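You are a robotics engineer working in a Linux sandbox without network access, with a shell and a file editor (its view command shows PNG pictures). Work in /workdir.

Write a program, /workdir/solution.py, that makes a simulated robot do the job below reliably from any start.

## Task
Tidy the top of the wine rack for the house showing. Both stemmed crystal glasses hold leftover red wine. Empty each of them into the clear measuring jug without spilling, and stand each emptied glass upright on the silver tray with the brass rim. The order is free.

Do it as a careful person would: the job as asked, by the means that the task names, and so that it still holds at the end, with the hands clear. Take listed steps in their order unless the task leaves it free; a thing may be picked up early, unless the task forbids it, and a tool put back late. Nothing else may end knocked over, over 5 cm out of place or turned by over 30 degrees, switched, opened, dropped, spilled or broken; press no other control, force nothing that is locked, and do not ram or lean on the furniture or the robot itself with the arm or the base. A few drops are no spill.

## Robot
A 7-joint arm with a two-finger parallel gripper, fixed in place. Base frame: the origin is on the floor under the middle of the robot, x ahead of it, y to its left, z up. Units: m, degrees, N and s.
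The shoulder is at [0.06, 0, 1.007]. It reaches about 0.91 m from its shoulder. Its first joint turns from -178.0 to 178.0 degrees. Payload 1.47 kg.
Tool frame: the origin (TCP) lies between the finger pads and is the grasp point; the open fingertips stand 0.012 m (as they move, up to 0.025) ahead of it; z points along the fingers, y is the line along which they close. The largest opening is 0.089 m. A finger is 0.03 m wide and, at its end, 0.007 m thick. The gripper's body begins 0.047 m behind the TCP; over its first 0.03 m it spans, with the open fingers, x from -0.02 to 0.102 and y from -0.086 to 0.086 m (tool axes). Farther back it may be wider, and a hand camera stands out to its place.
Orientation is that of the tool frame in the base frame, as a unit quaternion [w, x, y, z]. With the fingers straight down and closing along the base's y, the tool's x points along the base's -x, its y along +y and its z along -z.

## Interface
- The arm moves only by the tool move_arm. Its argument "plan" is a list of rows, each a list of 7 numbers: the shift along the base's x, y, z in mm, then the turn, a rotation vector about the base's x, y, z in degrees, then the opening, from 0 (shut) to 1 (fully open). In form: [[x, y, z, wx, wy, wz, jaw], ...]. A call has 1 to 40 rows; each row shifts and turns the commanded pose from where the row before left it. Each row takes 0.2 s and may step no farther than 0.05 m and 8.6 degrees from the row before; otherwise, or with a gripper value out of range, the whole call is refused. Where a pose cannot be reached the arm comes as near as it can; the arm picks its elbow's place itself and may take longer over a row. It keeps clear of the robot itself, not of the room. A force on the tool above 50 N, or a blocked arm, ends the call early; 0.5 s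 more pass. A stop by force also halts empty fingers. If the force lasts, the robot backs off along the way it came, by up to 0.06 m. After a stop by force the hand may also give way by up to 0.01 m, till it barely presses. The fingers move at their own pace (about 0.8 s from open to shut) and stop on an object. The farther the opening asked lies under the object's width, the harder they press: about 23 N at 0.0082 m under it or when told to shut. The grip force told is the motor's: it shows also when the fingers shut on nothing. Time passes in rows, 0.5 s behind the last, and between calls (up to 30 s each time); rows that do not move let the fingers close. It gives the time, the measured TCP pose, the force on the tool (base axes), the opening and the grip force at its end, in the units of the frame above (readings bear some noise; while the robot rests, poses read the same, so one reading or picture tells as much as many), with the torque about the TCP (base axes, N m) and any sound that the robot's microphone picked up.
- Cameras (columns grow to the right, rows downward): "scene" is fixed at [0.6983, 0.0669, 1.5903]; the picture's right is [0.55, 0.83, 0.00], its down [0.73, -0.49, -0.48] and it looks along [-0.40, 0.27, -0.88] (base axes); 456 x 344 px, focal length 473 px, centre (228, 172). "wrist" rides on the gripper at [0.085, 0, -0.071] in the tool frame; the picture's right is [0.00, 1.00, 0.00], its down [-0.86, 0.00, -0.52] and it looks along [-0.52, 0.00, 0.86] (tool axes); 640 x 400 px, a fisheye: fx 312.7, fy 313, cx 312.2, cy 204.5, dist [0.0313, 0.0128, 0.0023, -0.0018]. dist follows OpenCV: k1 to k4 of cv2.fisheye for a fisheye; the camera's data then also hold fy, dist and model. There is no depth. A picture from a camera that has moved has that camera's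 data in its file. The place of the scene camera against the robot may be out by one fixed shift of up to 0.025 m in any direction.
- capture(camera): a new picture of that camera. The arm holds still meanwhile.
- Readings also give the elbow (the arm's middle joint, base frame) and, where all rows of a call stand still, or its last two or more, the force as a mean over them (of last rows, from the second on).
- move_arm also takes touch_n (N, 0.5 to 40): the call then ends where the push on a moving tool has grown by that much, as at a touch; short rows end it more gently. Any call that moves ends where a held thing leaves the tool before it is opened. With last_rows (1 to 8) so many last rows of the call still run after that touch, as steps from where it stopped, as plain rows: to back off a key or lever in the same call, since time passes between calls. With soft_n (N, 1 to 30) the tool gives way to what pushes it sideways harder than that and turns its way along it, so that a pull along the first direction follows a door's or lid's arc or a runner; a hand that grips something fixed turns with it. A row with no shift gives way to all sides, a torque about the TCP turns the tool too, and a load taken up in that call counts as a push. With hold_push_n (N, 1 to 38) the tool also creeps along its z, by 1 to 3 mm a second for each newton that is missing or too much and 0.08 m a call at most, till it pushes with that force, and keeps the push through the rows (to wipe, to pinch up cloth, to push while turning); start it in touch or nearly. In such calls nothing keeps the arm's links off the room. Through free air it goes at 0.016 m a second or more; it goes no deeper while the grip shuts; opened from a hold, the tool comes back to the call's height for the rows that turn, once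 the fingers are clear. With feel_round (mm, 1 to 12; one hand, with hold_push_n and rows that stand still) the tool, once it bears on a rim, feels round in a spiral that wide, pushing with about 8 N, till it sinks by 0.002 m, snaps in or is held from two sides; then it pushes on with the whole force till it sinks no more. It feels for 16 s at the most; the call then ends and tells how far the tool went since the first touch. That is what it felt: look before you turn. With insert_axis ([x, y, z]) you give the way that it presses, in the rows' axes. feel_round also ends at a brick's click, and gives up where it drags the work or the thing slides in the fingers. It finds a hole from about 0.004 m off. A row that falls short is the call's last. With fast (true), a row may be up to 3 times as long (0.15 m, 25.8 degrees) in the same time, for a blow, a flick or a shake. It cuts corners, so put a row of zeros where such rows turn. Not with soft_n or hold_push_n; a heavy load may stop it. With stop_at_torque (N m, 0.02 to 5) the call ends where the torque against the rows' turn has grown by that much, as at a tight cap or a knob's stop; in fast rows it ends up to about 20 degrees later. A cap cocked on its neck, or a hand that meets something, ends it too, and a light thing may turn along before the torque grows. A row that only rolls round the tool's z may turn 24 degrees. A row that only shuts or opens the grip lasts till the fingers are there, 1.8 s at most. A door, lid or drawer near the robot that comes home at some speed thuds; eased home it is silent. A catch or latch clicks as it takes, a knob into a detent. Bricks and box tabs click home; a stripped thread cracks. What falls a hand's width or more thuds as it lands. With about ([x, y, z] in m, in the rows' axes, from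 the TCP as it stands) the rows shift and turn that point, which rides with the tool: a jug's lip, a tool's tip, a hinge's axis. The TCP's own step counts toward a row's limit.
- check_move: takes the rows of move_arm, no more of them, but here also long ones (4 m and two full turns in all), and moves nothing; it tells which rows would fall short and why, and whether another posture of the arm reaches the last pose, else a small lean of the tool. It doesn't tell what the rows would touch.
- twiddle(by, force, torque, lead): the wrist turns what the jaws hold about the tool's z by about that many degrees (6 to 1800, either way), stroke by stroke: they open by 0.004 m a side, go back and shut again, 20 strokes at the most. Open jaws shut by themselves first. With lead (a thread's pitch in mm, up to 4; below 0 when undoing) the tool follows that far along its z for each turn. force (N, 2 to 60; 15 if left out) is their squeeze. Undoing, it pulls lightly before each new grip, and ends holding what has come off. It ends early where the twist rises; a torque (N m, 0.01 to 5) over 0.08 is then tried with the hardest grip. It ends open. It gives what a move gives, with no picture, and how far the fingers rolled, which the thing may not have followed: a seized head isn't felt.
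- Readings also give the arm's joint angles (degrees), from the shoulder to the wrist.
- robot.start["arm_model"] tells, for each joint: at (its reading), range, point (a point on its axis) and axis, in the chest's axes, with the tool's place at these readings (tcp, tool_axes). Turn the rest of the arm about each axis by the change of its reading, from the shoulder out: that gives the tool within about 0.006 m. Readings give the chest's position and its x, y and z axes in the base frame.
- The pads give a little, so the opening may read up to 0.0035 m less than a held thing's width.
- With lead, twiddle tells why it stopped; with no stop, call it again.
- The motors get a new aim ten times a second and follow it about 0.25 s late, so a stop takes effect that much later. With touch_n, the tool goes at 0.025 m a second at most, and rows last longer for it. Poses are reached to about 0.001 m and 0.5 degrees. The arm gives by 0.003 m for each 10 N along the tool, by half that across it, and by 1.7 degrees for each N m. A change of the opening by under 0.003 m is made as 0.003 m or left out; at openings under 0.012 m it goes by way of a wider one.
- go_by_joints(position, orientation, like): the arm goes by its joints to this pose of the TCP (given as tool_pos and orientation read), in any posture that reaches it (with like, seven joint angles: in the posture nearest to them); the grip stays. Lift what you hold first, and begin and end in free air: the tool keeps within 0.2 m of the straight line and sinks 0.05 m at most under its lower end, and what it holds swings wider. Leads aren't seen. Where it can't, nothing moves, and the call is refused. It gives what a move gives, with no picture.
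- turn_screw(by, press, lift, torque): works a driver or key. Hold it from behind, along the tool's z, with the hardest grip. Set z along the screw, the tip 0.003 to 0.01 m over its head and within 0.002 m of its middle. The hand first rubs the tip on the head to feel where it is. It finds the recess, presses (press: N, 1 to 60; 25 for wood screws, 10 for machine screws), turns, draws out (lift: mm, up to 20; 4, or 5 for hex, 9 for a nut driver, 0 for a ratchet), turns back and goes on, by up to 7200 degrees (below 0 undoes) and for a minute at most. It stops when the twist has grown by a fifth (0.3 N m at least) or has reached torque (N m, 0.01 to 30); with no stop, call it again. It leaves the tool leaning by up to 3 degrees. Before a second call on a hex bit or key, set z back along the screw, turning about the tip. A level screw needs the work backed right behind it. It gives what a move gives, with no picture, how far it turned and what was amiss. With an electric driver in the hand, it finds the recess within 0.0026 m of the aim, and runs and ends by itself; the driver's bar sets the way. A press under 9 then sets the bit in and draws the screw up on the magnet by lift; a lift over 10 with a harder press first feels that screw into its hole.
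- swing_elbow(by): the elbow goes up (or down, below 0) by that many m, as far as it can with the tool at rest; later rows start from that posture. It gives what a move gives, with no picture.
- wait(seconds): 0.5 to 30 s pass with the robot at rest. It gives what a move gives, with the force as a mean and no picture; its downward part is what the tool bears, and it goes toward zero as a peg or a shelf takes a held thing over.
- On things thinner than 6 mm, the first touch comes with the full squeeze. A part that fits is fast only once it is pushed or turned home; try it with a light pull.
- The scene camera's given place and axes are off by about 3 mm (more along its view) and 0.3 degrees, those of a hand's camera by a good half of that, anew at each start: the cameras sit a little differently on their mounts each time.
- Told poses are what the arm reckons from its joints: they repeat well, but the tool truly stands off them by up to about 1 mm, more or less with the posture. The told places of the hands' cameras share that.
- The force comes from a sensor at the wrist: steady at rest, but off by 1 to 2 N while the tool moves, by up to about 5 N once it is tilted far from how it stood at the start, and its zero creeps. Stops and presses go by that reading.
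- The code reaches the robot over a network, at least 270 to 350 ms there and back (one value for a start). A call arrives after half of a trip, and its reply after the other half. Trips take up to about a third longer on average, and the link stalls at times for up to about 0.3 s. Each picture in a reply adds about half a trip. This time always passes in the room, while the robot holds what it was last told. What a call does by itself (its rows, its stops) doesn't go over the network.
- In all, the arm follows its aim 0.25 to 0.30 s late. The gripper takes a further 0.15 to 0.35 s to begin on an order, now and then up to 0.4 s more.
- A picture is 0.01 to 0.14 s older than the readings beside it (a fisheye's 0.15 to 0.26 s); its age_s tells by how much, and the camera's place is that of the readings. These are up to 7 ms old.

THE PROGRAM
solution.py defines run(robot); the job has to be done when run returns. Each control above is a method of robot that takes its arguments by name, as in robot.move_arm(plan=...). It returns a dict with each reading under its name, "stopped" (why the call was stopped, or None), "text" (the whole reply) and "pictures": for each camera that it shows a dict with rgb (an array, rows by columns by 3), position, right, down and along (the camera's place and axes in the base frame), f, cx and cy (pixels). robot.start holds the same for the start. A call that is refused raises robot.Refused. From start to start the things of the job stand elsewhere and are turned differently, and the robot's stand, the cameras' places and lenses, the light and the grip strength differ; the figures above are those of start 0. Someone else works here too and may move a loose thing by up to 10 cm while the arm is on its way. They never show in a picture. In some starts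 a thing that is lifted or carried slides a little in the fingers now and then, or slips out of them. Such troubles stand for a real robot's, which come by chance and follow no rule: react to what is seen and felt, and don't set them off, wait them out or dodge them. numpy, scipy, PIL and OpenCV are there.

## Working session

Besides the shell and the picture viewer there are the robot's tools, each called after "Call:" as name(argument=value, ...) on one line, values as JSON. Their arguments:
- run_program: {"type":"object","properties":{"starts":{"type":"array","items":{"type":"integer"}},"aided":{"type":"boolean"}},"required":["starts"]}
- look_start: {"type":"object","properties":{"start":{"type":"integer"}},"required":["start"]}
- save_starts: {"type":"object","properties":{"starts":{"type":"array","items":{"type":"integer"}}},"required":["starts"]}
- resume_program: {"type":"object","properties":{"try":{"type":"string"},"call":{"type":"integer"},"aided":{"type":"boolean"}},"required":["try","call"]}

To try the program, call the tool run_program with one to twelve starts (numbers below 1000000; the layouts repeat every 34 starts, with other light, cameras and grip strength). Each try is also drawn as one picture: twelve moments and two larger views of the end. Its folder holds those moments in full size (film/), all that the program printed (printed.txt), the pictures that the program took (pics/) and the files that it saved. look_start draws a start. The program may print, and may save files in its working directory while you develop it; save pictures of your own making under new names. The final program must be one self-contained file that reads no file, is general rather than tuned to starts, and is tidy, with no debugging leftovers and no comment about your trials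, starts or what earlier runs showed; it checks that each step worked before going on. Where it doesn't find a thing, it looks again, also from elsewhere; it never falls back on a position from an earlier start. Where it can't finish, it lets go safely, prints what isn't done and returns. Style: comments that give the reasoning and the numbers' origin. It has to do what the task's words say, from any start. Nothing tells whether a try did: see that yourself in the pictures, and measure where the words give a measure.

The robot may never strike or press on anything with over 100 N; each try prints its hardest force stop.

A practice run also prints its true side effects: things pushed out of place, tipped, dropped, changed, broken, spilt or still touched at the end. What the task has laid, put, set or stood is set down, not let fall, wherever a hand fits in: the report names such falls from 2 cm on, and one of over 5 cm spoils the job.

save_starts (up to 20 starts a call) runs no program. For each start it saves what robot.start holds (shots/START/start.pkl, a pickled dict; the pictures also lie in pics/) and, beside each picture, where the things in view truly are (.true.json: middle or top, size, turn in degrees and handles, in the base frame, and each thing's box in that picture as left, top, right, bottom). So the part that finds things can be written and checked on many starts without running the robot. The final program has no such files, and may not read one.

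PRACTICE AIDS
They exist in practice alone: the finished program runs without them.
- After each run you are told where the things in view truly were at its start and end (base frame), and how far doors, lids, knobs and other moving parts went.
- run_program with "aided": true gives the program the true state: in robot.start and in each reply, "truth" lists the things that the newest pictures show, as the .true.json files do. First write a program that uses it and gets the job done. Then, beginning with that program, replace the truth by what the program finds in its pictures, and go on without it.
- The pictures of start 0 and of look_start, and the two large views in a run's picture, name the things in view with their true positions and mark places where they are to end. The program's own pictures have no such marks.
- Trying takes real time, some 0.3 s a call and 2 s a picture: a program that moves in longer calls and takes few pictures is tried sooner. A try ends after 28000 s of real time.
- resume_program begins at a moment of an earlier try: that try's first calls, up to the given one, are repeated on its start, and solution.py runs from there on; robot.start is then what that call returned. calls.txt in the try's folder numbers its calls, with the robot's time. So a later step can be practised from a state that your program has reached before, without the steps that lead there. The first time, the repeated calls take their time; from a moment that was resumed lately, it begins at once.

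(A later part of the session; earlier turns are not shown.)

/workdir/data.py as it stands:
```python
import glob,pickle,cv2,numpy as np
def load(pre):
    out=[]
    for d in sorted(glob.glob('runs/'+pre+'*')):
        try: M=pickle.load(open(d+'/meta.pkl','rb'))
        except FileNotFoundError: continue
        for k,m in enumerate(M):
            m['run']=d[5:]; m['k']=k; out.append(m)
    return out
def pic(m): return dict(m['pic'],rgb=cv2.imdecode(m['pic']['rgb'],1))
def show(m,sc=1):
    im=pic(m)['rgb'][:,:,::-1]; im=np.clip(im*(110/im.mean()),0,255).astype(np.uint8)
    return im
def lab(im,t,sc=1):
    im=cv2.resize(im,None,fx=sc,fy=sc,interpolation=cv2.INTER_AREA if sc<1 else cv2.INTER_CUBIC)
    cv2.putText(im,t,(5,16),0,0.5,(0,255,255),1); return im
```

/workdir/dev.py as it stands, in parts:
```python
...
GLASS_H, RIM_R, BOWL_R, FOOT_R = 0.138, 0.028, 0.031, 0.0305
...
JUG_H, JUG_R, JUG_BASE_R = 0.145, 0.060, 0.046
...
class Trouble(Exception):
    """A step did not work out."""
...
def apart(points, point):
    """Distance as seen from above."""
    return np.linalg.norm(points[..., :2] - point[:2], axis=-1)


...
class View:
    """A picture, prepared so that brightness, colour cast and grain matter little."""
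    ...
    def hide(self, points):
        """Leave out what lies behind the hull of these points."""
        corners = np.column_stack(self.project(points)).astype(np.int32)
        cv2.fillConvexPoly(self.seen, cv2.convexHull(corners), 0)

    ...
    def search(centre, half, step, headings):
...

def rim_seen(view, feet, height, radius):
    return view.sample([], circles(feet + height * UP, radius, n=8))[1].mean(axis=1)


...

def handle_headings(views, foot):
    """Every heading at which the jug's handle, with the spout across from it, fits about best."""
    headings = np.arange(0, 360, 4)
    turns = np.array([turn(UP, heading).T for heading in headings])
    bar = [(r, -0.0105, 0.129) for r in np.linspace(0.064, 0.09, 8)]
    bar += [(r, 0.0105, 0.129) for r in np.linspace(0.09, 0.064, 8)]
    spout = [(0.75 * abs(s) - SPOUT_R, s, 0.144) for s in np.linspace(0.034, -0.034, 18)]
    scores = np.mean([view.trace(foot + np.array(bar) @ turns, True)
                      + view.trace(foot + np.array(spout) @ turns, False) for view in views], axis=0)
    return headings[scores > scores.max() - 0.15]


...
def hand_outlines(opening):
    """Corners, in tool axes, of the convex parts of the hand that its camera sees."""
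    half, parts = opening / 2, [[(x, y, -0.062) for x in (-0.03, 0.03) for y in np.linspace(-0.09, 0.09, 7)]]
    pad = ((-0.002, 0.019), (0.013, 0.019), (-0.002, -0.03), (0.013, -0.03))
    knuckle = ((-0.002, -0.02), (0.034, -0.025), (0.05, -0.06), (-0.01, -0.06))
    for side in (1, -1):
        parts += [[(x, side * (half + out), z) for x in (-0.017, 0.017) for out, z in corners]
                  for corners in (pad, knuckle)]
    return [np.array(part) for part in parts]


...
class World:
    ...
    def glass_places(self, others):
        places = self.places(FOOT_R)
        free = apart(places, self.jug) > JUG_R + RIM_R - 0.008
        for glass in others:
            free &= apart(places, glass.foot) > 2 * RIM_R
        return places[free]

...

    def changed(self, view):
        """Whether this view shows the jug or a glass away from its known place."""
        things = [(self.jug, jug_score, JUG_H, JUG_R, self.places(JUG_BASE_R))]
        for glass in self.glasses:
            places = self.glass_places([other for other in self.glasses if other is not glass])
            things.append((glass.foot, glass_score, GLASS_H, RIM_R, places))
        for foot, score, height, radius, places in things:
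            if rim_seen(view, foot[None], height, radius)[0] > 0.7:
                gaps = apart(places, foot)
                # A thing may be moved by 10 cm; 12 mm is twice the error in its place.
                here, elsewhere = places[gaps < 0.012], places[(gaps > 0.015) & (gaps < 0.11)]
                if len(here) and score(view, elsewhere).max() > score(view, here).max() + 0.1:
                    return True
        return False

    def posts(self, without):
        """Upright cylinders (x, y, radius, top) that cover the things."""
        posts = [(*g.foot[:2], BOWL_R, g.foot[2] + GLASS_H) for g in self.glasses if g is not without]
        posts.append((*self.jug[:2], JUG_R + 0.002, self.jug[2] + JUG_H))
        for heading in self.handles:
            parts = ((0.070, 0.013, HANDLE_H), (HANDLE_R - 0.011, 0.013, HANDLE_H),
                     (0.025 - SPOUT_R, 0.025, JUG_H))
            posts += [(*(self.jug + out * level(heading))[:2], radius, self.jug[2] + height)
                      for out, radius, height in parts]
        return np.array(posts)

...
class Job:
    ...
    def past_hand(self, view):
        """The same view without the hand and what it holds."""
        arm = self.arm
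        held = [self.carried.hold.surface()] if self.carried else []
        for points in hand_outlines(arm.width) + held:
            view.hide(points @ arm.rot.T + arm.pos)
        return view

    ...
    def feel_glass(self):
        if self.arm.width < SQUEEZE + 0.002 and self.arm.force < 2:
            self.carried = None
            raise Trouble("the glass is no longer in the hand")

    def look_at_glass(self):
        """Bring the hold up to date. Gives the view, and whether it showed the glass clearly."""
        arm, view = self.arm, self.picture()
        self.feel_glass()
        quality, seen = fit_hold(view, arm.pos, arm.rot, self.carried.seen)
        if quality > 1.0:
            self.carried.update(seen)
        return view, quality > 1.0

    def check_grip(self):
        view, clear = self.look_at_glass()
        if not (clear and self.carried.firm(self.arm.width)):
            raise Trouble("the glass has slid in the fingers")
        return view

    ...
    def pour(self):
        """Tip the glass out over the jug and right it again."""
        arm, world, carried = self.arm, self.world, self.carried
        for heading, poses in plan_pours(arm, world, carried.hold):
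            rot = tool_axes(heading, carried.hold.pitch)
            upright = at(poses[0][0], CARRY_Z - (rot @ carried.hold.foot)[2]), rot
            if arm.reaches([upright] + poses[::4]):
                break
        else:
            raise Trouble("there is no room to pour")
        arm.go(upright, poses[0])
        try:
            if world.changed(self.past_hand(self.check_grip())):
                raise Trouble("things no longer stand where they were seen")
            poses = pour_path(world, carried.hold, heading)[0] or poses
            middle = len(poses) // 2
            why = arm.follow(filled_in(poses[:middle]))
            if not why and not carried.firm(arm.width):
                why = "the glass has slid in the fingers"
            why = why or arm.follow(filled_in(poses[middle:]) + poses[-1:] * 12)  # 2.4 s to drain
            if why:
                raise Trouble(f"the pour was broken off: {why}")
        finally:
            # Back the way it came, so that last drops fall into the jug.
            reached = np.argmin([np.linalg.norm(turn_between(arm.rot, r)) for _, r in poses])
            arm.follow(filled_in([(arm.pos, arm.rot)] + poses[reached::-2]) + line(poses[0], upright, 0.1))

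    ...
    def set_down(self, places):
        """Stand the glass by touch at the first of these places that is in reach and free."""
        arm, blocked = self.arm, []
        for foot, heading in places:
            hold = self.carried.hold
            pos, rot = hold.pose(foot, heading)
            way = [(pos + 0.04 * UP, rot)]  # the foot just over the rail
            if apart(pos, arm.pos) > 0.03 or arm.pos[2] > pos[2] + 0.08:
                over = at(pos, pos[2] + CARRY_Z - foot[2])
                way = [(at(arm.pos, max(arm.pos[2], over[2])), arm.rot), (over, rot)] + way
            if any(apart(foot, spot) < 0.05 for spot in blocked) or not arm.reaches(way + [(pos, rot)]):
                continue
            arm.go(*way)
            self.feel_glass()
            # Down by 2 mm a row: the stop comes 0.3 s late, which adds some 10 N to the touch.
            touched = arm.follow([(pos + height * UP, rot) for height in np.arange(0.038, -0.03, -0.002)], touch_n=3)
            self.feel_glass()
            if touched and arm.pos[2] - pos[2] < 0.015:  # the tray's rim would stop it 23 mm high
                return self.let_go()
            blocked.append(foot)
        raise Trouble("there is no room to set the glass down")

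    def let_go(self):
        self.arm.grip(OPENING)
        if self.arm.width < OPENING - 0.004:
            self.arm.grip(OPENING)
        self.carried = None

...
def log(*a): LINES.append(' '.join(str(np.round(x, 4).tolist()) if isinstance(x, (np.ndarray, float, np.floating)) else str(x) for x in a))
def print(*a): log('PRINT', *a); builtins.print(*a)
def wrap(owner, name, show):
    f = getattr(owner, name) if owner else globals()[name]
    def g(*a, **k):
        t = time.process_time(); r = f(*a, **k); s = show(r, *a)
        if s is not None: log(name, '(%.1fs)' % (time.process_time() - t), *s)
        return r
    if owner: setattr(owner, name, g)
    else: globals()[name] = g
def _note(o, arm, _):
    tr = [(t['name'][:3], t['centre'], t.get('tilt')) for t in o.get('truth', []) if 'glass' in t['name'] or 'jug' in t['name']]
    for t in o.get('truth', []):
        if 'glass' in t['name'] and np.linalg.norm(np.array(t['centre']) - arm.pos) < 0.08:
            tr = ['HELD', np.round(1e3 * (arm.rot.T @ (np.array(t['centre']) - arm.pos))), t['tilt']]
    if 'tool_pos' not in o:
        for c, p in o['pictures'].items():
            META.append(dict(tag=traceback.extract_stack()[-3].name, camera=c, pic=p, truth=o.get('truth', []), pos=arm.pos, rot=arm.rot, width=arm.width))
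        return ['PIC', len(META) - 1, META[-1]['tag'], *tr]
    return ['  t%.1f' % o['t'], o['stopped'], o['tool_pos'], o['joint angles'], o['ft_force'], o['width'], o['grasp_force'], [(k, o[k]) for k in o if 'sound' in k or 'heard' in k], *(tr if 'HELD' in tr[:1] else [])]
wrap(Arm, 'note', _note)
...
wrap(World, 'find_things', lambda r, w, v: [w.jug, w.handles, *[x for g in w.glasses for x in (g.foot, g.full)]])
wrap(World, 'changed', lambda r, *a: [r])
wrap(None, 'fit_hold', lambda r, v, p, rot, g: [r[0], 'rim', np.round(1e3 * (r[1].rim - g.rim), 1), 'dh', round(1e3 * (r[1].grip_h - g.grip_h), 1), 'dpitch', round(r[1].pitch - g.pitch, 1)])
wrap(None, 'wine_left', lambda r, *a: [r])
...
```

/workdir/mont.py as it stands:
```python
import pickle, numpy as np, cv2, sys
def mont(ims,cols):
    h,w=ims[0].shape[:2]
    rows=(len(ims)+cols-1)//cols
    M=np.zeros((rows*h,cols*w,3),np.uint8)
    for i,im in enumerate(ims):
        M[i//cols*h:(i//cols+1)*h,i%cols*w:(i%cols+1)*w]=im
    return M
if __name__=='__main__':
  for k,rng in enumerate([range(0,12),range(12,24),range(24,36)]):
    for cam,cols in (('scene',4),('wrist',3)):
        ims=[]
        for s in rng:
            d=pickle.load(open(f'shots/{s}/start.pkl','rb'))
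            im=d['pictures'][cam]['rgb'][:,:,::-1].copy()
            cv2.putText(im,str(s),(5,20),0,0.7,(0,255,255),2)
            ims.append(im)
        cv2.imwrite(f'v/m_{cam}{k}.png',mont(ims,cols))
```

View /workdir/v/a.png

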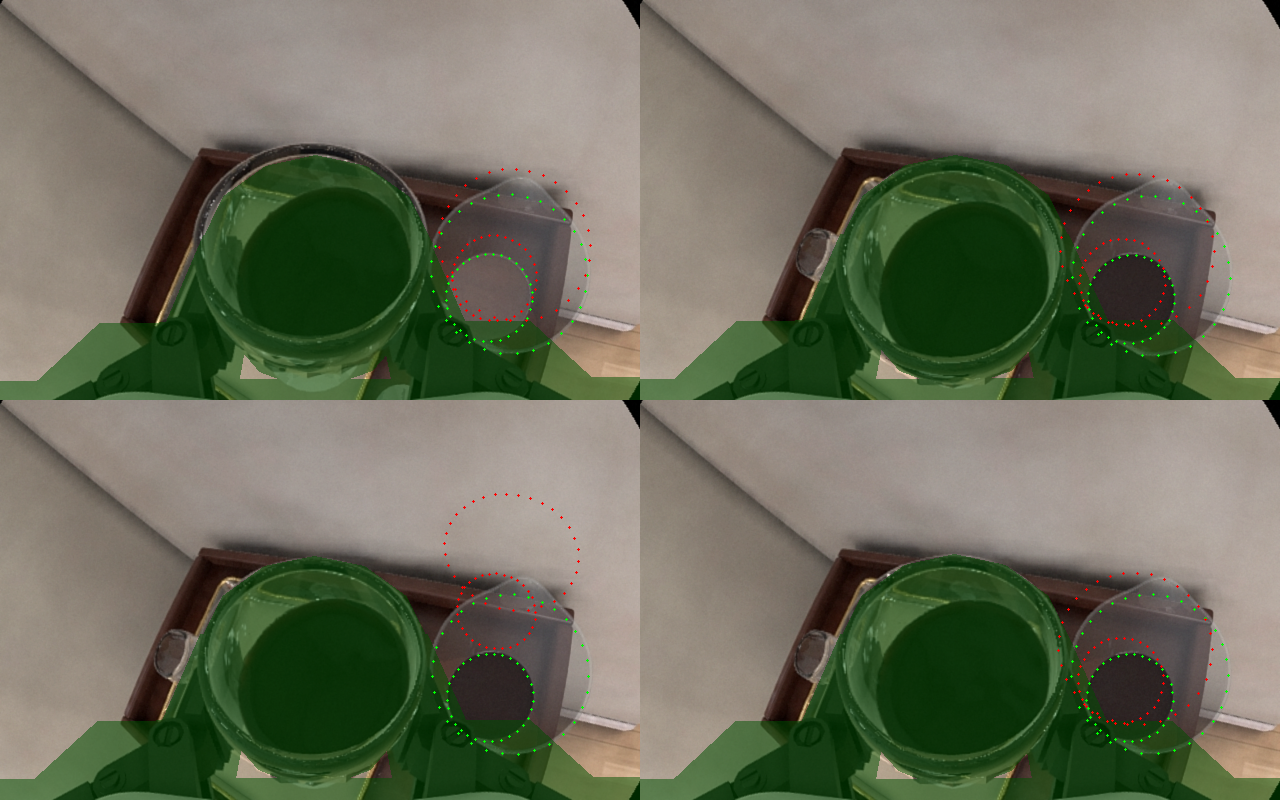

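```bash
cd /workdir && python3 - <<'EOF'
p='src/e_plan.py'; s=open(p).read()
a=s.index('    def changed(self, view):'); b=s.index('    def posts(self')
s=s[:a]+'''    def jug_in_place(self, view):
        """Whether this view bears out the jug's place. Part hidden, it still scores over 0.55."""
        here, elsewhere = here_and_elsewhere(view, jug_score, self.places(JUG_BASE_R), self.jug)
        return here > max(0.45, elsewhere - 0.1)

    def changed(self, view):
        """Whether this view shows the jug or a glass away from its known place."""
        things = [(self.jug, jug_score, JUG_H, JUG_R, self.places(JUG_BASE_R))]
        for glass in self.glasses:
            places = self.glass_places([other for other in self.glasses if other is not glass])
            things.append((glass.foot, glass_score, GLASS_H, RIM_R, places))
        for foot, score, height, radius, places in things:
            if min(share_seen(view, foot[None], h, radius)[0] for h in (0, height)) > 0.6:
                here, elsewhere = here_and_elsewhere(view, score, places, foot)
                if elsewhere > here + 0.15:
                    return True
        return False

'''+s[b:]
s=s.replace("knuckle = ((-0.002, -0.02), (0.034, -0.025), (0.05, -0.06), (-0.01, -0.06))","knuckle = ((-0.002, -0.02), (0.018, -0.025), (0.046, -0.06), (-0.01, -0.06))")
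open(p,'w').write(s)
p='src/c_find.py'; s=open(p).read()
s=s.replace('rim_seen','share_seen')
s=s.replace('''def handle_headings(''','''def here_and_elsewhere(view, score, places, foot):
    """A thing's best score at its known place, and elsewhere as far as someone may move it."""
    places = places[apart(places, foot) < 0.11]
    scores, here = score(view, places), apart(places, foot) < 0.012  # twice the error in a place
    return scores[here].max(initial=0), scores[~here].max(initial=0)


def handle_headings(''')
open(p,'w').write(s)
p='src/f_job.py'; s=open(p).read()
s=s.replace('''            if world.changed(self.past_hand(self.check_grip())):
                raise Trouble("things no longer stand where they were seen")''','''            if not world.jug_in_place(self.past_hand(self.check_grip())):
                raise Trouble("the jug no longer stands where it was seen")''')
s=s.replace('''            self.feel_glass()
            if touched and arm.pos[2] - pos[2] < 0.015:  # the tray's rim would stop it 23 mm high
                return self.let_go()
''','''            if touched and arm.pos[2] - pos[2] < 0.015:  # the tray's rim would stop it 23 mm high
                return self.let_go()
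            self.feel_glass()
''')
open(p,'w').write(s)
p='src/z_debug.py'; s=open(p).read()
s=s.replace("wrap(World, 'changed', lambda r, *a: [r])","wrap(World, 'changed', lambda r, *a: [r])\nwrap(None, 'here_and_elsewhere', lambda r, v, s, *a: [s.__name__, *r])")
s=s.replace("o['t'], o['stopped'],","o['t'], (o['stopped'] or '')[:50],")
open(p,'w').write(s)
EOF
./mk.sh a_ b_ c_ d_ e_ f_ z_; cat > t28.py <<'EOF'
from dev import *
from builtins import print
from data import *
from mont import mont
import sys
D=load(sys.argv[1]); ims=[]
for k in eval(sys.argv[2]):
    m=D[k]; v=View(pic(m))
    for p in hand_outlines(m['width']): v.hide(p@m['rot'].T+m['pos'])
    im=show(m).copy(); e=cv2.Canny((v.seen*255).astype(np.uint8),50,100); im[e>0]=(0,255,0)
    ims.append(im)
cv2.imwrite('v/a.png',mont(ims,2))
EOF
python3 t28.py 013_start2 "[0,1,2,14]"
```

```text
(no output)
```

View /workdir/v/a.png

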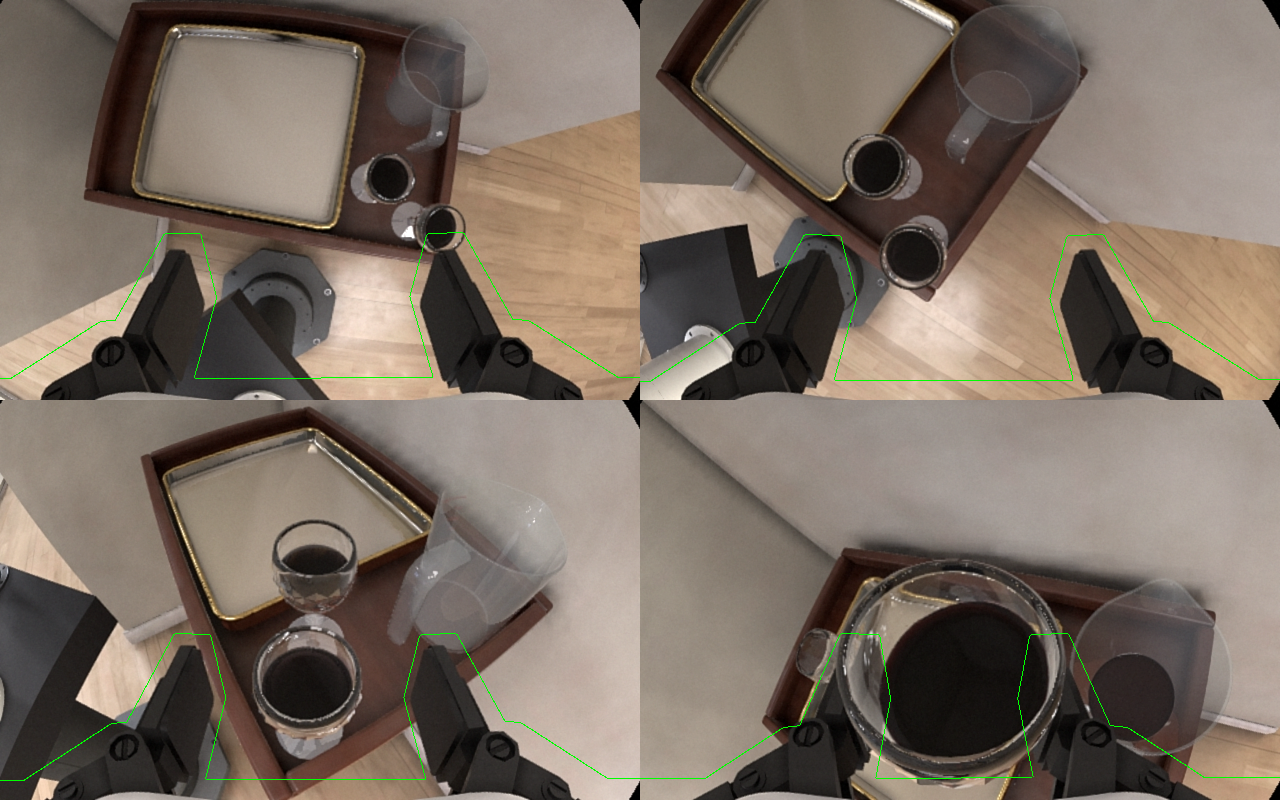

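Call:
run_program(starts=[1,2,3,5,6,11,17,18,19,20,21,22], aided=true)

```text
start 1: the program ran to its end; ended at 181 s after 58 calls; force stops 0; side effects: none; picture: runs/014_start1/film.png
truly, at the start (base frame, m): crystal wine glass middle [0.516, 0.153, 0.804], turned 135.0 degrees; measuring jug middle [0.57, 0.314, 0.807], turned -135.0 degrees; brass-rimmed tray top [0.337, 0.448, 0.74], turned 135.0 degrees; crystal wine glass middle [0.438, 0.252, 0.804], turned 152.0 degrees
truly, at the end (base frame, m): crystal wine glass middle [0.254, 0.448, 0.808], turned 152.0 degrees; measuring jug middle [0.57, 0.314, 0.807], turned -135.0 degrees; brass-rimmed tray top [0.337, 0.448, 0.74], turned 135.0 degrees; crystal wine glass middle [0.341, 0.37, 0.808], turned -171.0 degrees
Both glasses are empty and stand on the tray.

start 2: the program ran to its end; ended at 249 s after 83 calls; force stops 0; side effects: none; picture: runs/014_start2/film.png
truly, at the start (base frame, m): crystal wine glass middle [0.47, 0.152, 0.804], turned 135.0 degrees; measuring jug middle [0.584, 0.301, 0.807], turned -135.0 degrees; brass-rimmed tray top [0.35, 0.435, 0.74], turned 135.0 degrees; crystal wine glass middle [0.451, 0.239, 0.804], turned 152.0 degrees
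truly, at the end (base frame, m): crystal wine glass middle [0.271, 0.443, 0.808], turned 176.0 degrees; measuring jug middle [0.584, 0.301, 0.807], turned -135.0 degrees; brass-rimmed tray top [0.35, 0.435, 0.74], turned 135.0 degrees; crystal wine glass middle [0.353, 0.359, 0.808], turned 173.0 degrees; brass-rimmed tray middle [0.35, 0.435, 0.75], turned 135.0 degrees
Starting the step afresh: the pour was broken off: the glass has slid in the fingers
Both glasses are empty and stand on the tray.

start 3: the program ran to its end; ended at 183 s after 58 calls; force stops 0; side effects: none; picture: runs/014_start3/film.png
truly, at the start (base frame, m): crystal wine glass middle [0.57, 0.194, 0.804], turned 135.0 degrees; measuring jug middle [0.683, 0.343, 0.807], turned -135.0 degrees; brass-rimmed tray top [0.441, 0.499, 0.74], turned -46.0 degrees; crystal wine glass middle [0.551, 0.281, 0.804], turned 152.0 degrees
truly, at the end (base frame, m): crystal wine glass middle [0.358, 0.503, 0.808], turned 164.0 degrees; measuring jug middle [0.683, 0.343, 0.807], turned -135.0 degrees; brass-rimmed tray top [0.441, 0.499, 0.74], turned -46.0 degrees; crystal wine glass middle [0.44, 0.418, 0.808], turned -155.0 degrees
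Both glasses are empty and stand on the tray.

start 5: the program ran to its end; ended at 181 s after 58 calls; force stops 0; side effects: none; picture: runs/014_start5/film.png
truly, at the start (base frame, m): crystal wine glass middle [0.53, 0.093, 0.804], turned 135.0 degrees; measuring jug middle [0.667, 0.248, 0.807], turned -145.0 degrees; brass-rimmed tray top [0.409, 0.375, 0.74], turned 135.0 degrees; crystal wine glass middle [0.511, 0.18, 0.804], turned 152.0 degrees
truly, at the end (base frame, m): crystal wine glass middle [0.364, 0.42, 0.808], turned 178.0 degrees; measuring jug middle [0.667, 0.248, 0.807], turned -145.0 degrees; crystal wine glass middle [0.451, 0.334, 0.808], turned 156.0 degrees; brass-rimmed tray middle [0.409, 0.375, 0.75], turned 135.0 degrees
Both glasses are empty and stand on the tray.

start 6: the program ran to its end; ended at 179 s after 58 calls; force stops 0; side effects: none; picture: runs/014_start6/film.png
truly, at the start (base frame, m): crystal wine glass middle [0.497, 0.125, 0.804], turned 135.0 degrees; measuring jug middle [0.611, 0.274, 0.807], turned -135.0 degrees; brass-rimmed tray top [0.377, 0.408, 0.74], turned 135.0 degrees; crystal wine glass middle [0.478, 0.212, 0.804], turned 152.0 degrees
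truly, at the end (base frame, m): crystal wine glass middle [0.37, 0.491, 0.808], turned 127.0 degrees; measuring jug middle [0.611, 0.274, 0.807], turned -135.0 degrees; brass-rimmed tray top [0.377, 0.408, 0.74], turned 135.0 degrees; crystal wine glass middle [0.335, 0.365, 0.808], turned -147.0 degrees; brass-rimmed tray middle [0.377, 0.408, 0.75], turned 135.0 degrees
Both glasses are empty and stand on the tray.

start 11: the program ran to its end; ended at 180 s after 58 calls; force stops 0; side effects: something was spilt; picture: runs/014_start11/film.png
truly, at the start (base frame, m): crystal wine glass middle [0.499, 0.194, 0.804], turned 135.0 degrees; measuring jug middle [0.612, 0.343, 0.807], turned -135.0 degrees; brass-rimmed tray top [0.378, 0.477, 0.74], turned 135.0 degrees; crystal wine glass middle [0.479, 0.281, 0.804], turned 152.0 degrees
truly, at the end (base frame, m): crystal wine glass middle [0.294, 0.481, 0.808], turned 131.0 degrees; measuring jug middle [0.612, 0.343, 0.807], turned -135.0 degrees; brass-rimmed tray top [0.378, 0.477, 0.74], turned 135.0 degrees; crystal wine glass middle [0.378, 0.4, 0.808], turned -159.0 degrees; brass-rimmed tray middle [0.378, 0.477, 0.75], turned 135.0 degrees
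Both glasses are empty and stand on the tray.

start 17: the program ran to its end; ended at 176 s after 58 calls; force stops 0; side effects: none; picture: runs/014_start17/film.png
truly, at the start (base frame, m): crystal wine glass middle [0.525, 0.216, 0.804], turned -26.0 degrees; measuring jug middle [0.576, 0.374, 0.807], turned 132.0 degrees; brass-rimmed tray top [0.334, 0.522, 0.74], turned 135.0 degrees; crystal wine glass middle [0.435, 0.326, 0.804], turned 152.0 degrees
truly, at the end (base frame, m): crystal wine glass middle [0.249, 0.527, 0.808], turned -11.0 degrees; measuring jug middle [0.576, 0.374, 0.807], turned 132.0 degrees; brass-rimmed tray top [0.334, 0.522, 0.74], turned 135.0 degrees; crystal wine glass middle [0.337, 0.444, 0.808], turned 179.0 degrees
Both glasses are empty and stand on the tray.

start 18: the program ran to its end; ended at 185 s after 58 calls; force stops 0; side effects: none; picture: runs/014_start18/film.png
truly, at the start (base frame, m): crystal wine glass middle [0.544, 0.235, 0.804], turned -173.0 degrees; measuring jug middle [0.602, 0.39, 0.807], turned -135.0 degrees; brass-rimmed tray top [0.368, 0.524, 0.74], turned 135.0 degrees; crystal wine glass middle [0.47, 0.328, 0.804], turned 152.0 degrees
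truly, at the end (base frame, m): crystal wine glass middle [0.286, 0.522, 0.808], turned -162.0 degrees; measuring jug middle [0.602, 0.39, 0.807], turned -135.0 degrees; brass-rimmed tray top [0.368, 0.524, 0.74], turned 135.0 degrees; crystal wine glass middle [0.373, 0.438, 0.808], turned -157.0 degrees
Both glasses are empty and stand on the tray.

start 19: the program ran to its end; ended at 178 s after 58 calls; force stops 0; side effects: none; picture: runs/014_start19/film.png
truly, at the start (base frame, m): crystal wine glass middle [0.491, 0.132, 0.804], turned 135.0 degrees; measuring jug middle [0.604, 0.28, 0.807], turned -135.0 degrees; brass-rimmed tray top [0.371, 0.414, 0.74], turned 135.0 degrees; crystal wine glass middle [0.472, 0.218, 0.804], turned 152.0 degrees
truly, at the end (base frame, m): crystal wine glass middle [0.325, 0.459, 0.808], turned 133.0 degrees; measuring jug middle [0.604, 0.28, 0.807], turned -135.0 degrees; brass-rimmed tray top [0.371, 0.414, 0.74], turned 135.0 degrees; crystal wine glass middle [0.37, 0.333, 0.808], turned -155.0 degrees; brass-rimmed tray middle [0.371, 0.414, 0.75], turned 135.0 degrees
Both glasses are empty and stand on the tray.

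start 20: the program ran to its end; ended at 177 s after 58 calls; force stops 0; side effects: none; picture: runs/014_start20/film.png
truly, at the start (base frame, m): crystal wine glass middle [0.505, 0.188, 0.804], turned 135.0 degrees; measuring jug middle [0.618, 0.337, 0.807], turned -135.0 degrees; brass-rimmed tray top [0.385, 0.471, 0.74], turned 135.0 degrees; crystal wine glass middle [0.486, 0.275, 0.804], turned 152.0 degrees
truly, at the end (base frame, m): crystal wine glass middle [0.341, 0.51, 0.808], turned 128.0 degrees; measuring jug middle [0.618, 0.337, 0.807], turned -135.0 degrees; brass-rimmed tray top [0.385, 0.471, 0.74], turned 135.0 degrees; crystal wine glass middle [0.388, 0.388, 0.808], turned -145.0 degrees; brass-rimmed tray middle [0.385, 0.471, 0.75], turned 135.0 degrees
Both glasses are empty and stand on the tray.

start 21: the program ran to its end; ended at 180 s after 58 calls; force stops 0; side effects: none; picture: runs/014_start21/film.png
truly, at the start (base frame, m): crystal wine glass middle [0.626, 0.241, 0.804], turned -163.0 degrees; measuring jug middle [0.675, 0.392, 0.807], turned -135.0 degrees; brass-rimmed tray top [0.441, 0.526, 0.74], turned 135.0 degrees; crystal wine glass middle [0.542, 0.33, 0.804], turned 152.0 degrees
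truly, at the end (base frame, m): crystal wine glass middle [0.356, 0.527, 0.808], turned -156.0 degrees; measuring jug middle [0.675, 0.392, 0.807], turned -135.0 degrees; brass-rimmed tray top [0.441, 0.526, 0.74], turned 135.0 degrees; crystal wine glass middle [0.444, 0.44, 0.808], turned -154.0 degrees
Both glasses are empty and stand on the tray.

start 22: the program ran to its end; ended at 264 s after 94 calls; force stops 0; side effects: none; picture: runs/014_start22/film.png
truly, at the start (base frame, m): crystal wine glass middle [0.568, 0.221, 0.804], turned -134.0 degrees; measuring jug middle [0.661, 0.379, 0.807], turned -135.0 degrees; brass-rimmed tray top [0.428, 0.513, 0.74], turned 135.0 degrees; crystal wine glass middle [0.529, 0.317, 0.804], turned 152.0 degrees
truly, at the end (base frame, m): crystal wine glass middle [0.382, 0.556, 0.808], turned -134.0 degrees; measuring jug middle [0.661, 0.379, 0.807], turned -135.0 degrees; brass-rimmed tray top [0.428, 0.513, 0.74], turned 135.0 degrees; crystal wine glass middle [0.428, 0.432, 0.808], turned -153.0 degrees
Starting the step afresh: the glass has slid in the fingers
Starting the step afresh: the glass has slid in the fingers
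Both glasses are empty and stand on the tray.
```

```bash
cd /workdir && cat > lg2.py <<'EOF'
import sys,glob,re
for d in sorted(glob.glob('runs/'+sys.argv[1]+'*')):
    try: L=open(d+'/log.txt').read().split('\n')
    except: continue
    print('==',d)
    for l in L:
        if len(sys.argv)>2 and not re.search(sys.argv[2],l): continue
        l=re.sub(r'note \(0.0s\) ','',l); l=re.sub(r' \[-?[\d.]+(, -?[\d.]+){6}\]','',l); l=l.replace('.0,',',').replace('.0]',']').replace(' []','')
        print(l[:170])
EOF
python3 lg2.py 014_start11 'HELD|fit_hold|plan_|here|PRINT|wine'
```

```text
== runs/014_start11
plan_grasps (0.4s) 64 [0.4961, 0.1949, 0.735] 109.0482 25
here_and_elsewhere (0.1s) jug_score 0.6573 0.539
here_and_elsewhere (0.0s) glass_score 0.8875 0.4003
here_and_elsewhere (0.1s) glass_score 0.8142 0.3863
  t26.8  [0.4979, 0.1887, 0.8321] [-0.4, -0.2, -0.1] 0.0819 0.0 HELD [-24, 3, 16] 0
PIC 3 take HELD [-24, 3, 16] 0
fit_hold (1.2s) 1.5308 rim [0.4, -0.2, -2.3] dh -1.3 dpitch 0.4
  t31.2  [0.4981, 0.1887, 0.8324] [0, -0.4, 0.2] 0.0575 27.3 HELD [-23, 1, 16] 1
plan_ease (0.0s) [0, 0.01, 0]
  t35.6  [0.4966, 0.2, 0.8719] [-0.5, 0, -1.7] 0.0575 27.7 HELD [-23, 1, 16] 2
PIC 4 look_at_glass HELD [-23, 1, 16] 2
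fit_hold (1.0s) 1.5863 rim [0.3, -2.7, 0.6] dh 0.0 dpitch -0.6
  t40.5  [0.4968, 0.1992, 1.0015] [-0.5, 0.2, -1.6] 0.0575 27.2 HELD [-22, 1, 17] 2
PIC 5 look_at_glass HELD [-22, 1, 17] 2
fit_hold (1.0s) 1.7711 rim [0, -2.8, 0.9] dh 0.4 dpitch 0.0
wine_left (0.0s) True
plan_pours (0.6s) 3 72.2913
  t47.6  [0.5194, 0.3539, 1.0061] [-0.8, 0.1, -1.8] 0.0575 26.9 HELD [-23, 1, 16] 24
PIC 6 look_at_glass HELD [-23, 1, 16] 24
fit_hold (1.1s) 1.679 rim [0.2, -1.8, 0.4] dh -0.0 dpitch -0.5
here_and_elsewhere (0.1s) jug_score 1.0947 0.5303
  t55.5  [0.5565, 0.352, 0.9496] [-0.6, 0.2, -1.3] 0.0575 27.2 HELD [-23, 1, 16] 66
  t62.6  [0.581, 0.3505, 0.9637] [-0.8, 0, -0.7] 0.0575 27.0 HELD [-23, 2, 16] 114
  t70.5  [0.519, 0.3538, 1.0016] [-0.7, 0.2, -0.9] 0.0512 5.5 HELD [-14, 2, 14] 7
PIC 7 look_at_glass HELD [-14, 3, 15] 7
fit_hold (1.1s) 1.6817 rim [10.4, -2.4, 6.2] dh -7.2 dpitch -2.0
wine_left (0.0s) False
plan_places (0.1s) 19 [0.2927, 0.4828, 0.74] 104.2535
  t80.1  [0.2963, 0.4688, 0.87] [-0.6, 0, -1] 0.0512 4.9 HELD [-13, 2, 15] 7
  t85.4 stopped in row 24: the held thing left the tool; t [0.2967, 0.4698, 0.8248] [0, 0.1, 0.3] 0.0496 1.2 HELD [-10, 0, 18] 1
  t87.5  [0.2965, 0.4698, 0.8246] [-0.2, 0.5, 0.7] 0.0817 0.0 HELD [-10, 0, 17] 0
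plan_grasps (0.1s) 30 [0.4744, 0.2819, 0.735] 64.2049 25
here_and_elsewhere (0.0s) jug_score 0.655 0.5003
here_and_elsewhere (0.1s) glass_score 0.7694 0.4144
here_and_elsewhere (0.1s) glass_score 0.7543 0.288
  t113.4  [0.475, 0.2792, 0.8318] [-1, 0.1, 0.5] 0.0817 0.0 HELD [-24, 3, 15] 0
PIC 11 take HELD [-24, 3, 15] 0
fit_hold (0.7s) 1.7466 rim [-0.7, 1.2, -3.3] dh -0.7 dpitch 0.8
  t116.8  [0.4752, 0.2789, 0.8323] [0.3, -0.6, 2.1] 0.0584 22.5 HELD [-23, 1, 16] 2
plan_ease (0.0s) [0, 0, 0]
  t121.0  [0.4731, 0.2793, 0.8714] [-1.1, -0.1, -1.3] 0.0584 27.6 HELD [-23, 1, 16] 1
PIC 12 look_at_glass HELD [-23, 1, 16] 1
fit_hold (0.7s) 1.7994 rim [0.7, -3.3, 0.7] dh -0.3 dpitch 0.6
  t125.6  [0.4726, 0.2798, 1.0027] [-1, 0, -1.6] 0.0584 27.7 HELD [-23, 1, 15] 1
PIC 13 look_at_glass HELD [-23, 2, 16] 1
fit_hold (0.6s) 1.7177 rim [0.4, -3.3, 0.6] dh -0.0 dpitch 0.8
wine_left (0.0s) True
plan_pours (0.3s) 3 72.338
  t131.0  [0.5198, 0.353, 1.0052] [-0.7, 0.1, -1.4] 0.0584 26.8 HELD [-23, 1, 16] 23
PIC 14 look_at_glass HELD [-23, 1, 16] 23
fit_hold (0.5s) 1.6646 rim [1.4, -3.5, 0.4] dh -1.1 dpitch 0.6
here_and_elsewhere (0.0s) jug_score 1.0031 0.4258
  t138.2  [0.5569, 0.3527, 0.95] [-0.4, 0.3, -1.6] 0.0584 27.7 HELD [-24, 1, 16] 66
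  t145.3  [0.5812, 0.3515, 0.9632] [-0.6, 0.5, -1.2] 0.0584 27.1 HELD [-23, 1, 16] 113
  t153.2  [0.5192, 0.3543, 1.0018] [-0.7, 0.2, -1.2] 0.0571 25.0 HELD [-21, 1, 17] 2
PIC 15 look_at_glass HELD [-21, 1, 17] 2
fit_hold (1.1s) 2.0112 rim [3.2, -3.6, 0.5] dh -2.6 dpitch 0.8
wine_left (0.0s) False
plan_places (0.1s) 15 [0.379, 0.3988, 0.74] 121.3219
  t161.4  [0.3819, 0.3943, 0.874] [-0.2, 0.4, -1.1] 0.0565 23.0 HELD [-19, 0, 18] 1
  t166.9 stopped in row 23: the force on the tool changed b [0.3824, 0.3933, 0.8333] [-0.3, 0.5, 0.7] 0.0565 22.1 HELD [-19, 1, 18] 1
  t169.0  [0.3824, 0.3933, 0.8333] [-0.3, 0.3, 0.4] 0.0819 0.2 HELD [-20, -0, 18] 0
PRINT Both glasses are empty and stand on the tray.
```

View /workdir/runs/014_start11/film.png

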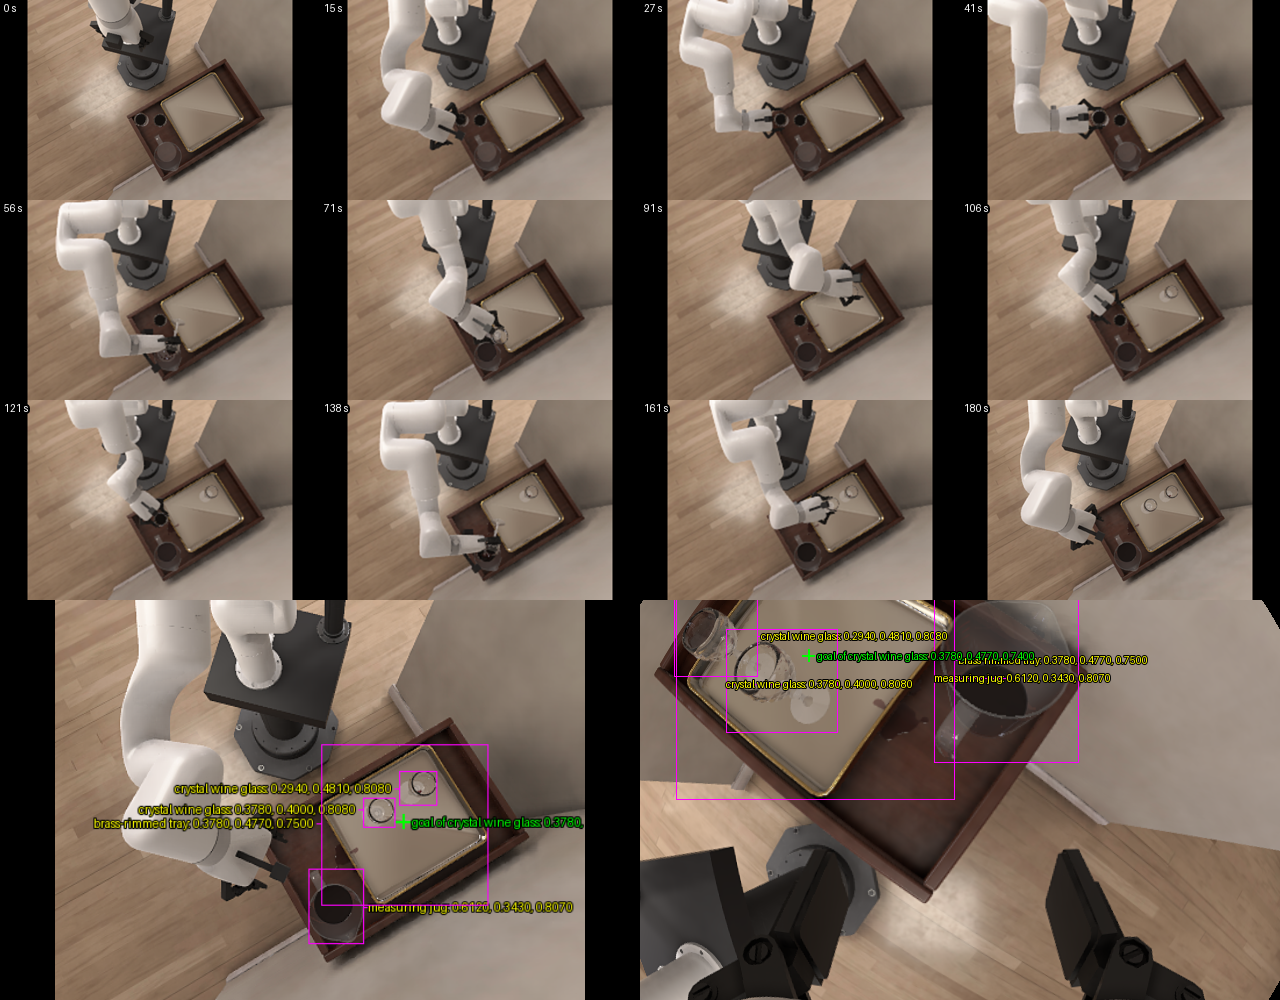

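```bash
cd /workdir && cat > t29.py <<'EOF'
# crop around the jug in survey B views
from dev import *
from builtins import print
from data import *
from mont import mont
import sys,glob
ims=[]
for d in sorted(glob.glob('runs/'+sys.argv[1]+'*')):
    D=[m for m in load(d[5:]) if m['run']==d[5:]]
    B=[i for i,m in enumerate(D) if m['tag']=='survey' and i and D[i-1]['tag']=='survey']
    for k in (B if len(sys.argv)>2 else B[-1:]):
        m=D[k]; im=show(m); im=np.clip(255*(im/255.)**0.6,0,255).astype(np.uint8)
        ims.append(lab(im[0:230,170:450],d[9:]+' %d'%k,1.5 if len(sys.argv)>2 else 1.15))
cv2.imwrite('v/a.png',mont(ims,3 if len(sys.argv)>2 else 4))
EOF
python3 t29.py 014_start11 all; cp v/a.png v/b.png; python3 t29.py 014
```

```text
(no output)
```

View /workdir/v/b.png

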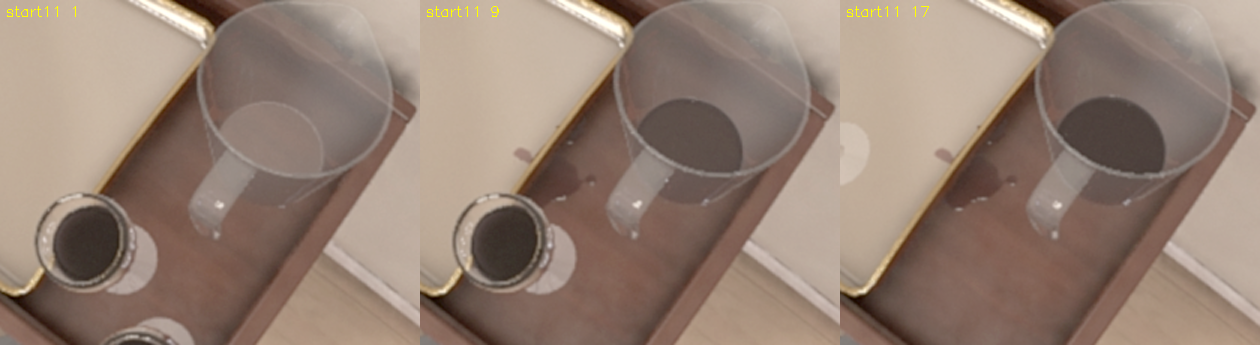

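View /workdir/v/a.png

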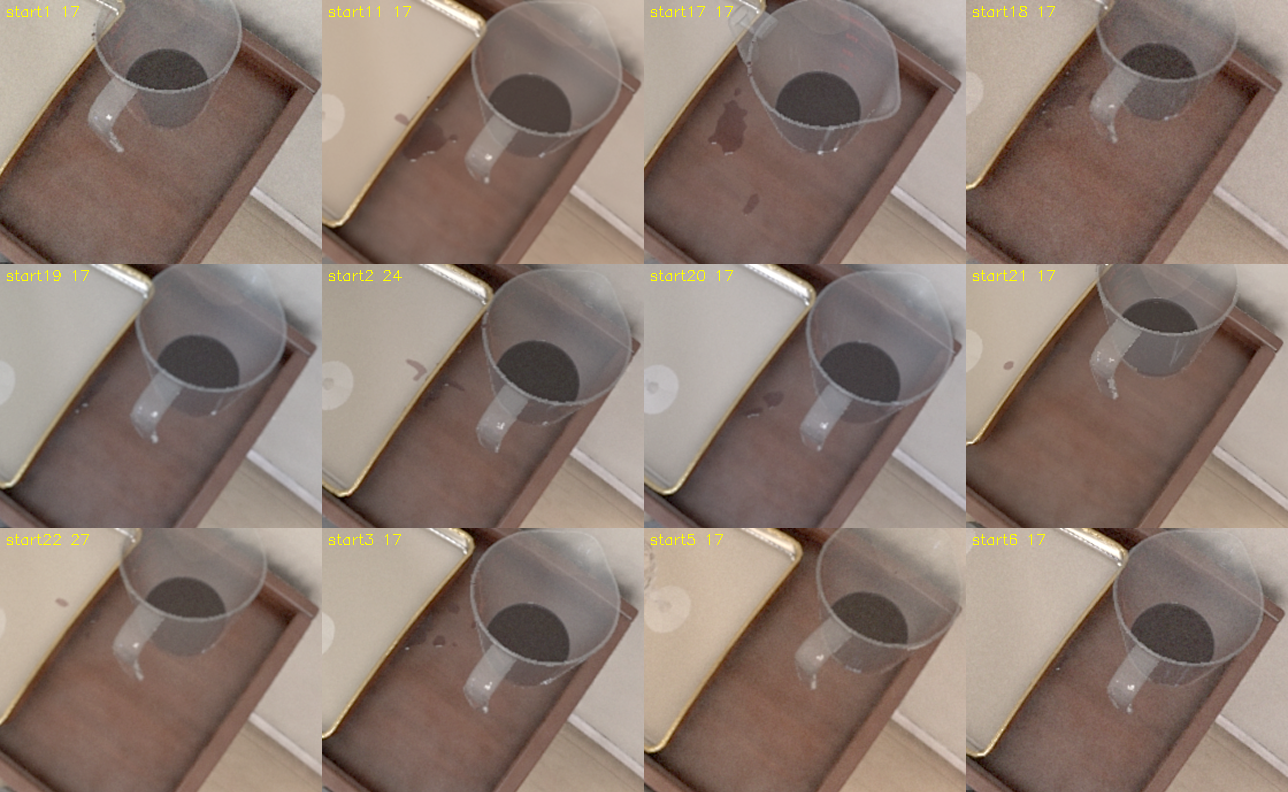

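```bash
cd /workdir && cat > t30.py <<'EOF'
from data import *
from mont import mont
import sys,glob
ims=[]
for d in sorted(glob.glob('runs/008*')+glob.glob('runs/009*')):
    D=[m for m in load(d[5:]) if m['run']==d[5:]]
    B=[i for i,m in enumerate(D) if m['tag']=='B']
    if len(B)<3: continue
    m=D[B[-1]]; im=show(m); im=np.clip(255*(im/255.)**0.6,0,255).astype(np.uint8)
    ims.append(lab(im[0:230,170:450],d[5:],0.92))
cv2.imwrite('v/a.png',mont(ims,5))
EOF
python3 t30.py; python3 lg2.py 014 'HELD.*|PRINT' | grep -v PIC | awk '/==/{printf "\n%s: ",$2} /HELD/{for(i=1;i<=NF;i++) if($i=="HELD") printf "%d ", $(i-2)*10000} /PRINT/{printf "| "}'; python3 lg2.py 014 'jug_score' | awk '/==/{printf "\n%s: ",$2} /jug/{printf "%.2f/%.2f ",$4,$5}'
```

```text
runs/014_start1: 821 581 581 581 581 581 581 559 544 540 821 821 588 588 588 581 581 581 581 577 562 821 | 
runs/014_start11: 819 575 575 575 575 575 575 512 512 496 817 817 584 584 584 584 584 584 571 565 565 819 | 
runs/014_start17: 820 584 584 584 584 584 584 584 584 584 816 816 576 576 576 576 576 576 576 576 576 820 | 
runs/014_start18: 820 588 588 588 588 588 588 588 588 588 820 820 584 584 584 584 584 584 584 584 584 816 | 
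runs/014_start19: 820 580 580 580 580 580 580 580 580 580 811 811 588 588 588 588 588 588 588 588 588 816 | 
runs/014_start2: 821 580 589 589 589 589 589 589 589 589 817 817 589 580 580 580 568 557 | 557 557 821 821 580 580 573 573 573 573 573 573 573 817 | 
runs/014_start20: 820 576 576 576 576 576 576 576 576 576 820 820 584 584 584 584 584 584 584 584 584 816 | 
runs/014_start21: 820 571 571 571 571 571 571 571 571 571 816 816 580 580 580 580 580 580 580 580 580 820 | 
runs/014_start22: 819 580 588 | 588 588 816 816 580 588 | 588 588 816 816 577 577 577 577 577 577 572 572 567 824 824 588 588 595 595 595 595 595 595 595 819 | 
runs/014_start3: 819 588 595 595 595 595 595 588 588 588 824 824 588 588 588 588 588 588 588 588 588 819 | 
runs/014_start5: 819 585 585 585 585 585 585 585 585 585 815 815 581 581 581 581 581 581 581 581 581 819 | 
runs/014_start6: 819 581 592 592 592 592 592 592 581 581 823 823 588 588 588 588 588 588 584 584 584 815 | 
runs/014_start1: 0.66/0.53 0.79/0.47 0.54/0.37 0.85/0.38 
runs/014_start11: 0.66/0.54 1.09/0.53 0.66/0.50 1.00/0.43 
runs/014_start17: 0.98/0.62 1.05/0.54 1.06/0.54 
runs/014_start18: 0.82/0.45 1.08/0.46 0.41/0.36 1.08/0.37 
runs/014_start19: 0.69/0.51 1.10/0.51 0.55/0.44 1.14/0.42 
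runs/014_start2: 0.64/0.50 0.98/0.44 0.76/0.35 1.04/0.37 0.78/0.41 1.12/0.40 
runs/014_start20: 0.72/0.53 1.08/0.49 0.52/0.48 1.00/0.39 
runs/014_start21: 0.96/0.69 1.16/0.43 0.54/0.48 1.14/0.35 
runs/014_start22: 0.76/0.60 0.77/0.56 0.73/0.55 1.06/0.56 0.50/0.47 1.00/0.46 
runs/014_start3: 0.71/0.55 0.98/0.47 0.52/0.47 1.00/0.40 
runs/014_start5: 0.62/0.45 1.09/0.40 1.16/0.34 
runs/014_start6: 0.59/0.47 0.86/0.46 0.55/0.39 0.92/0.33 
```

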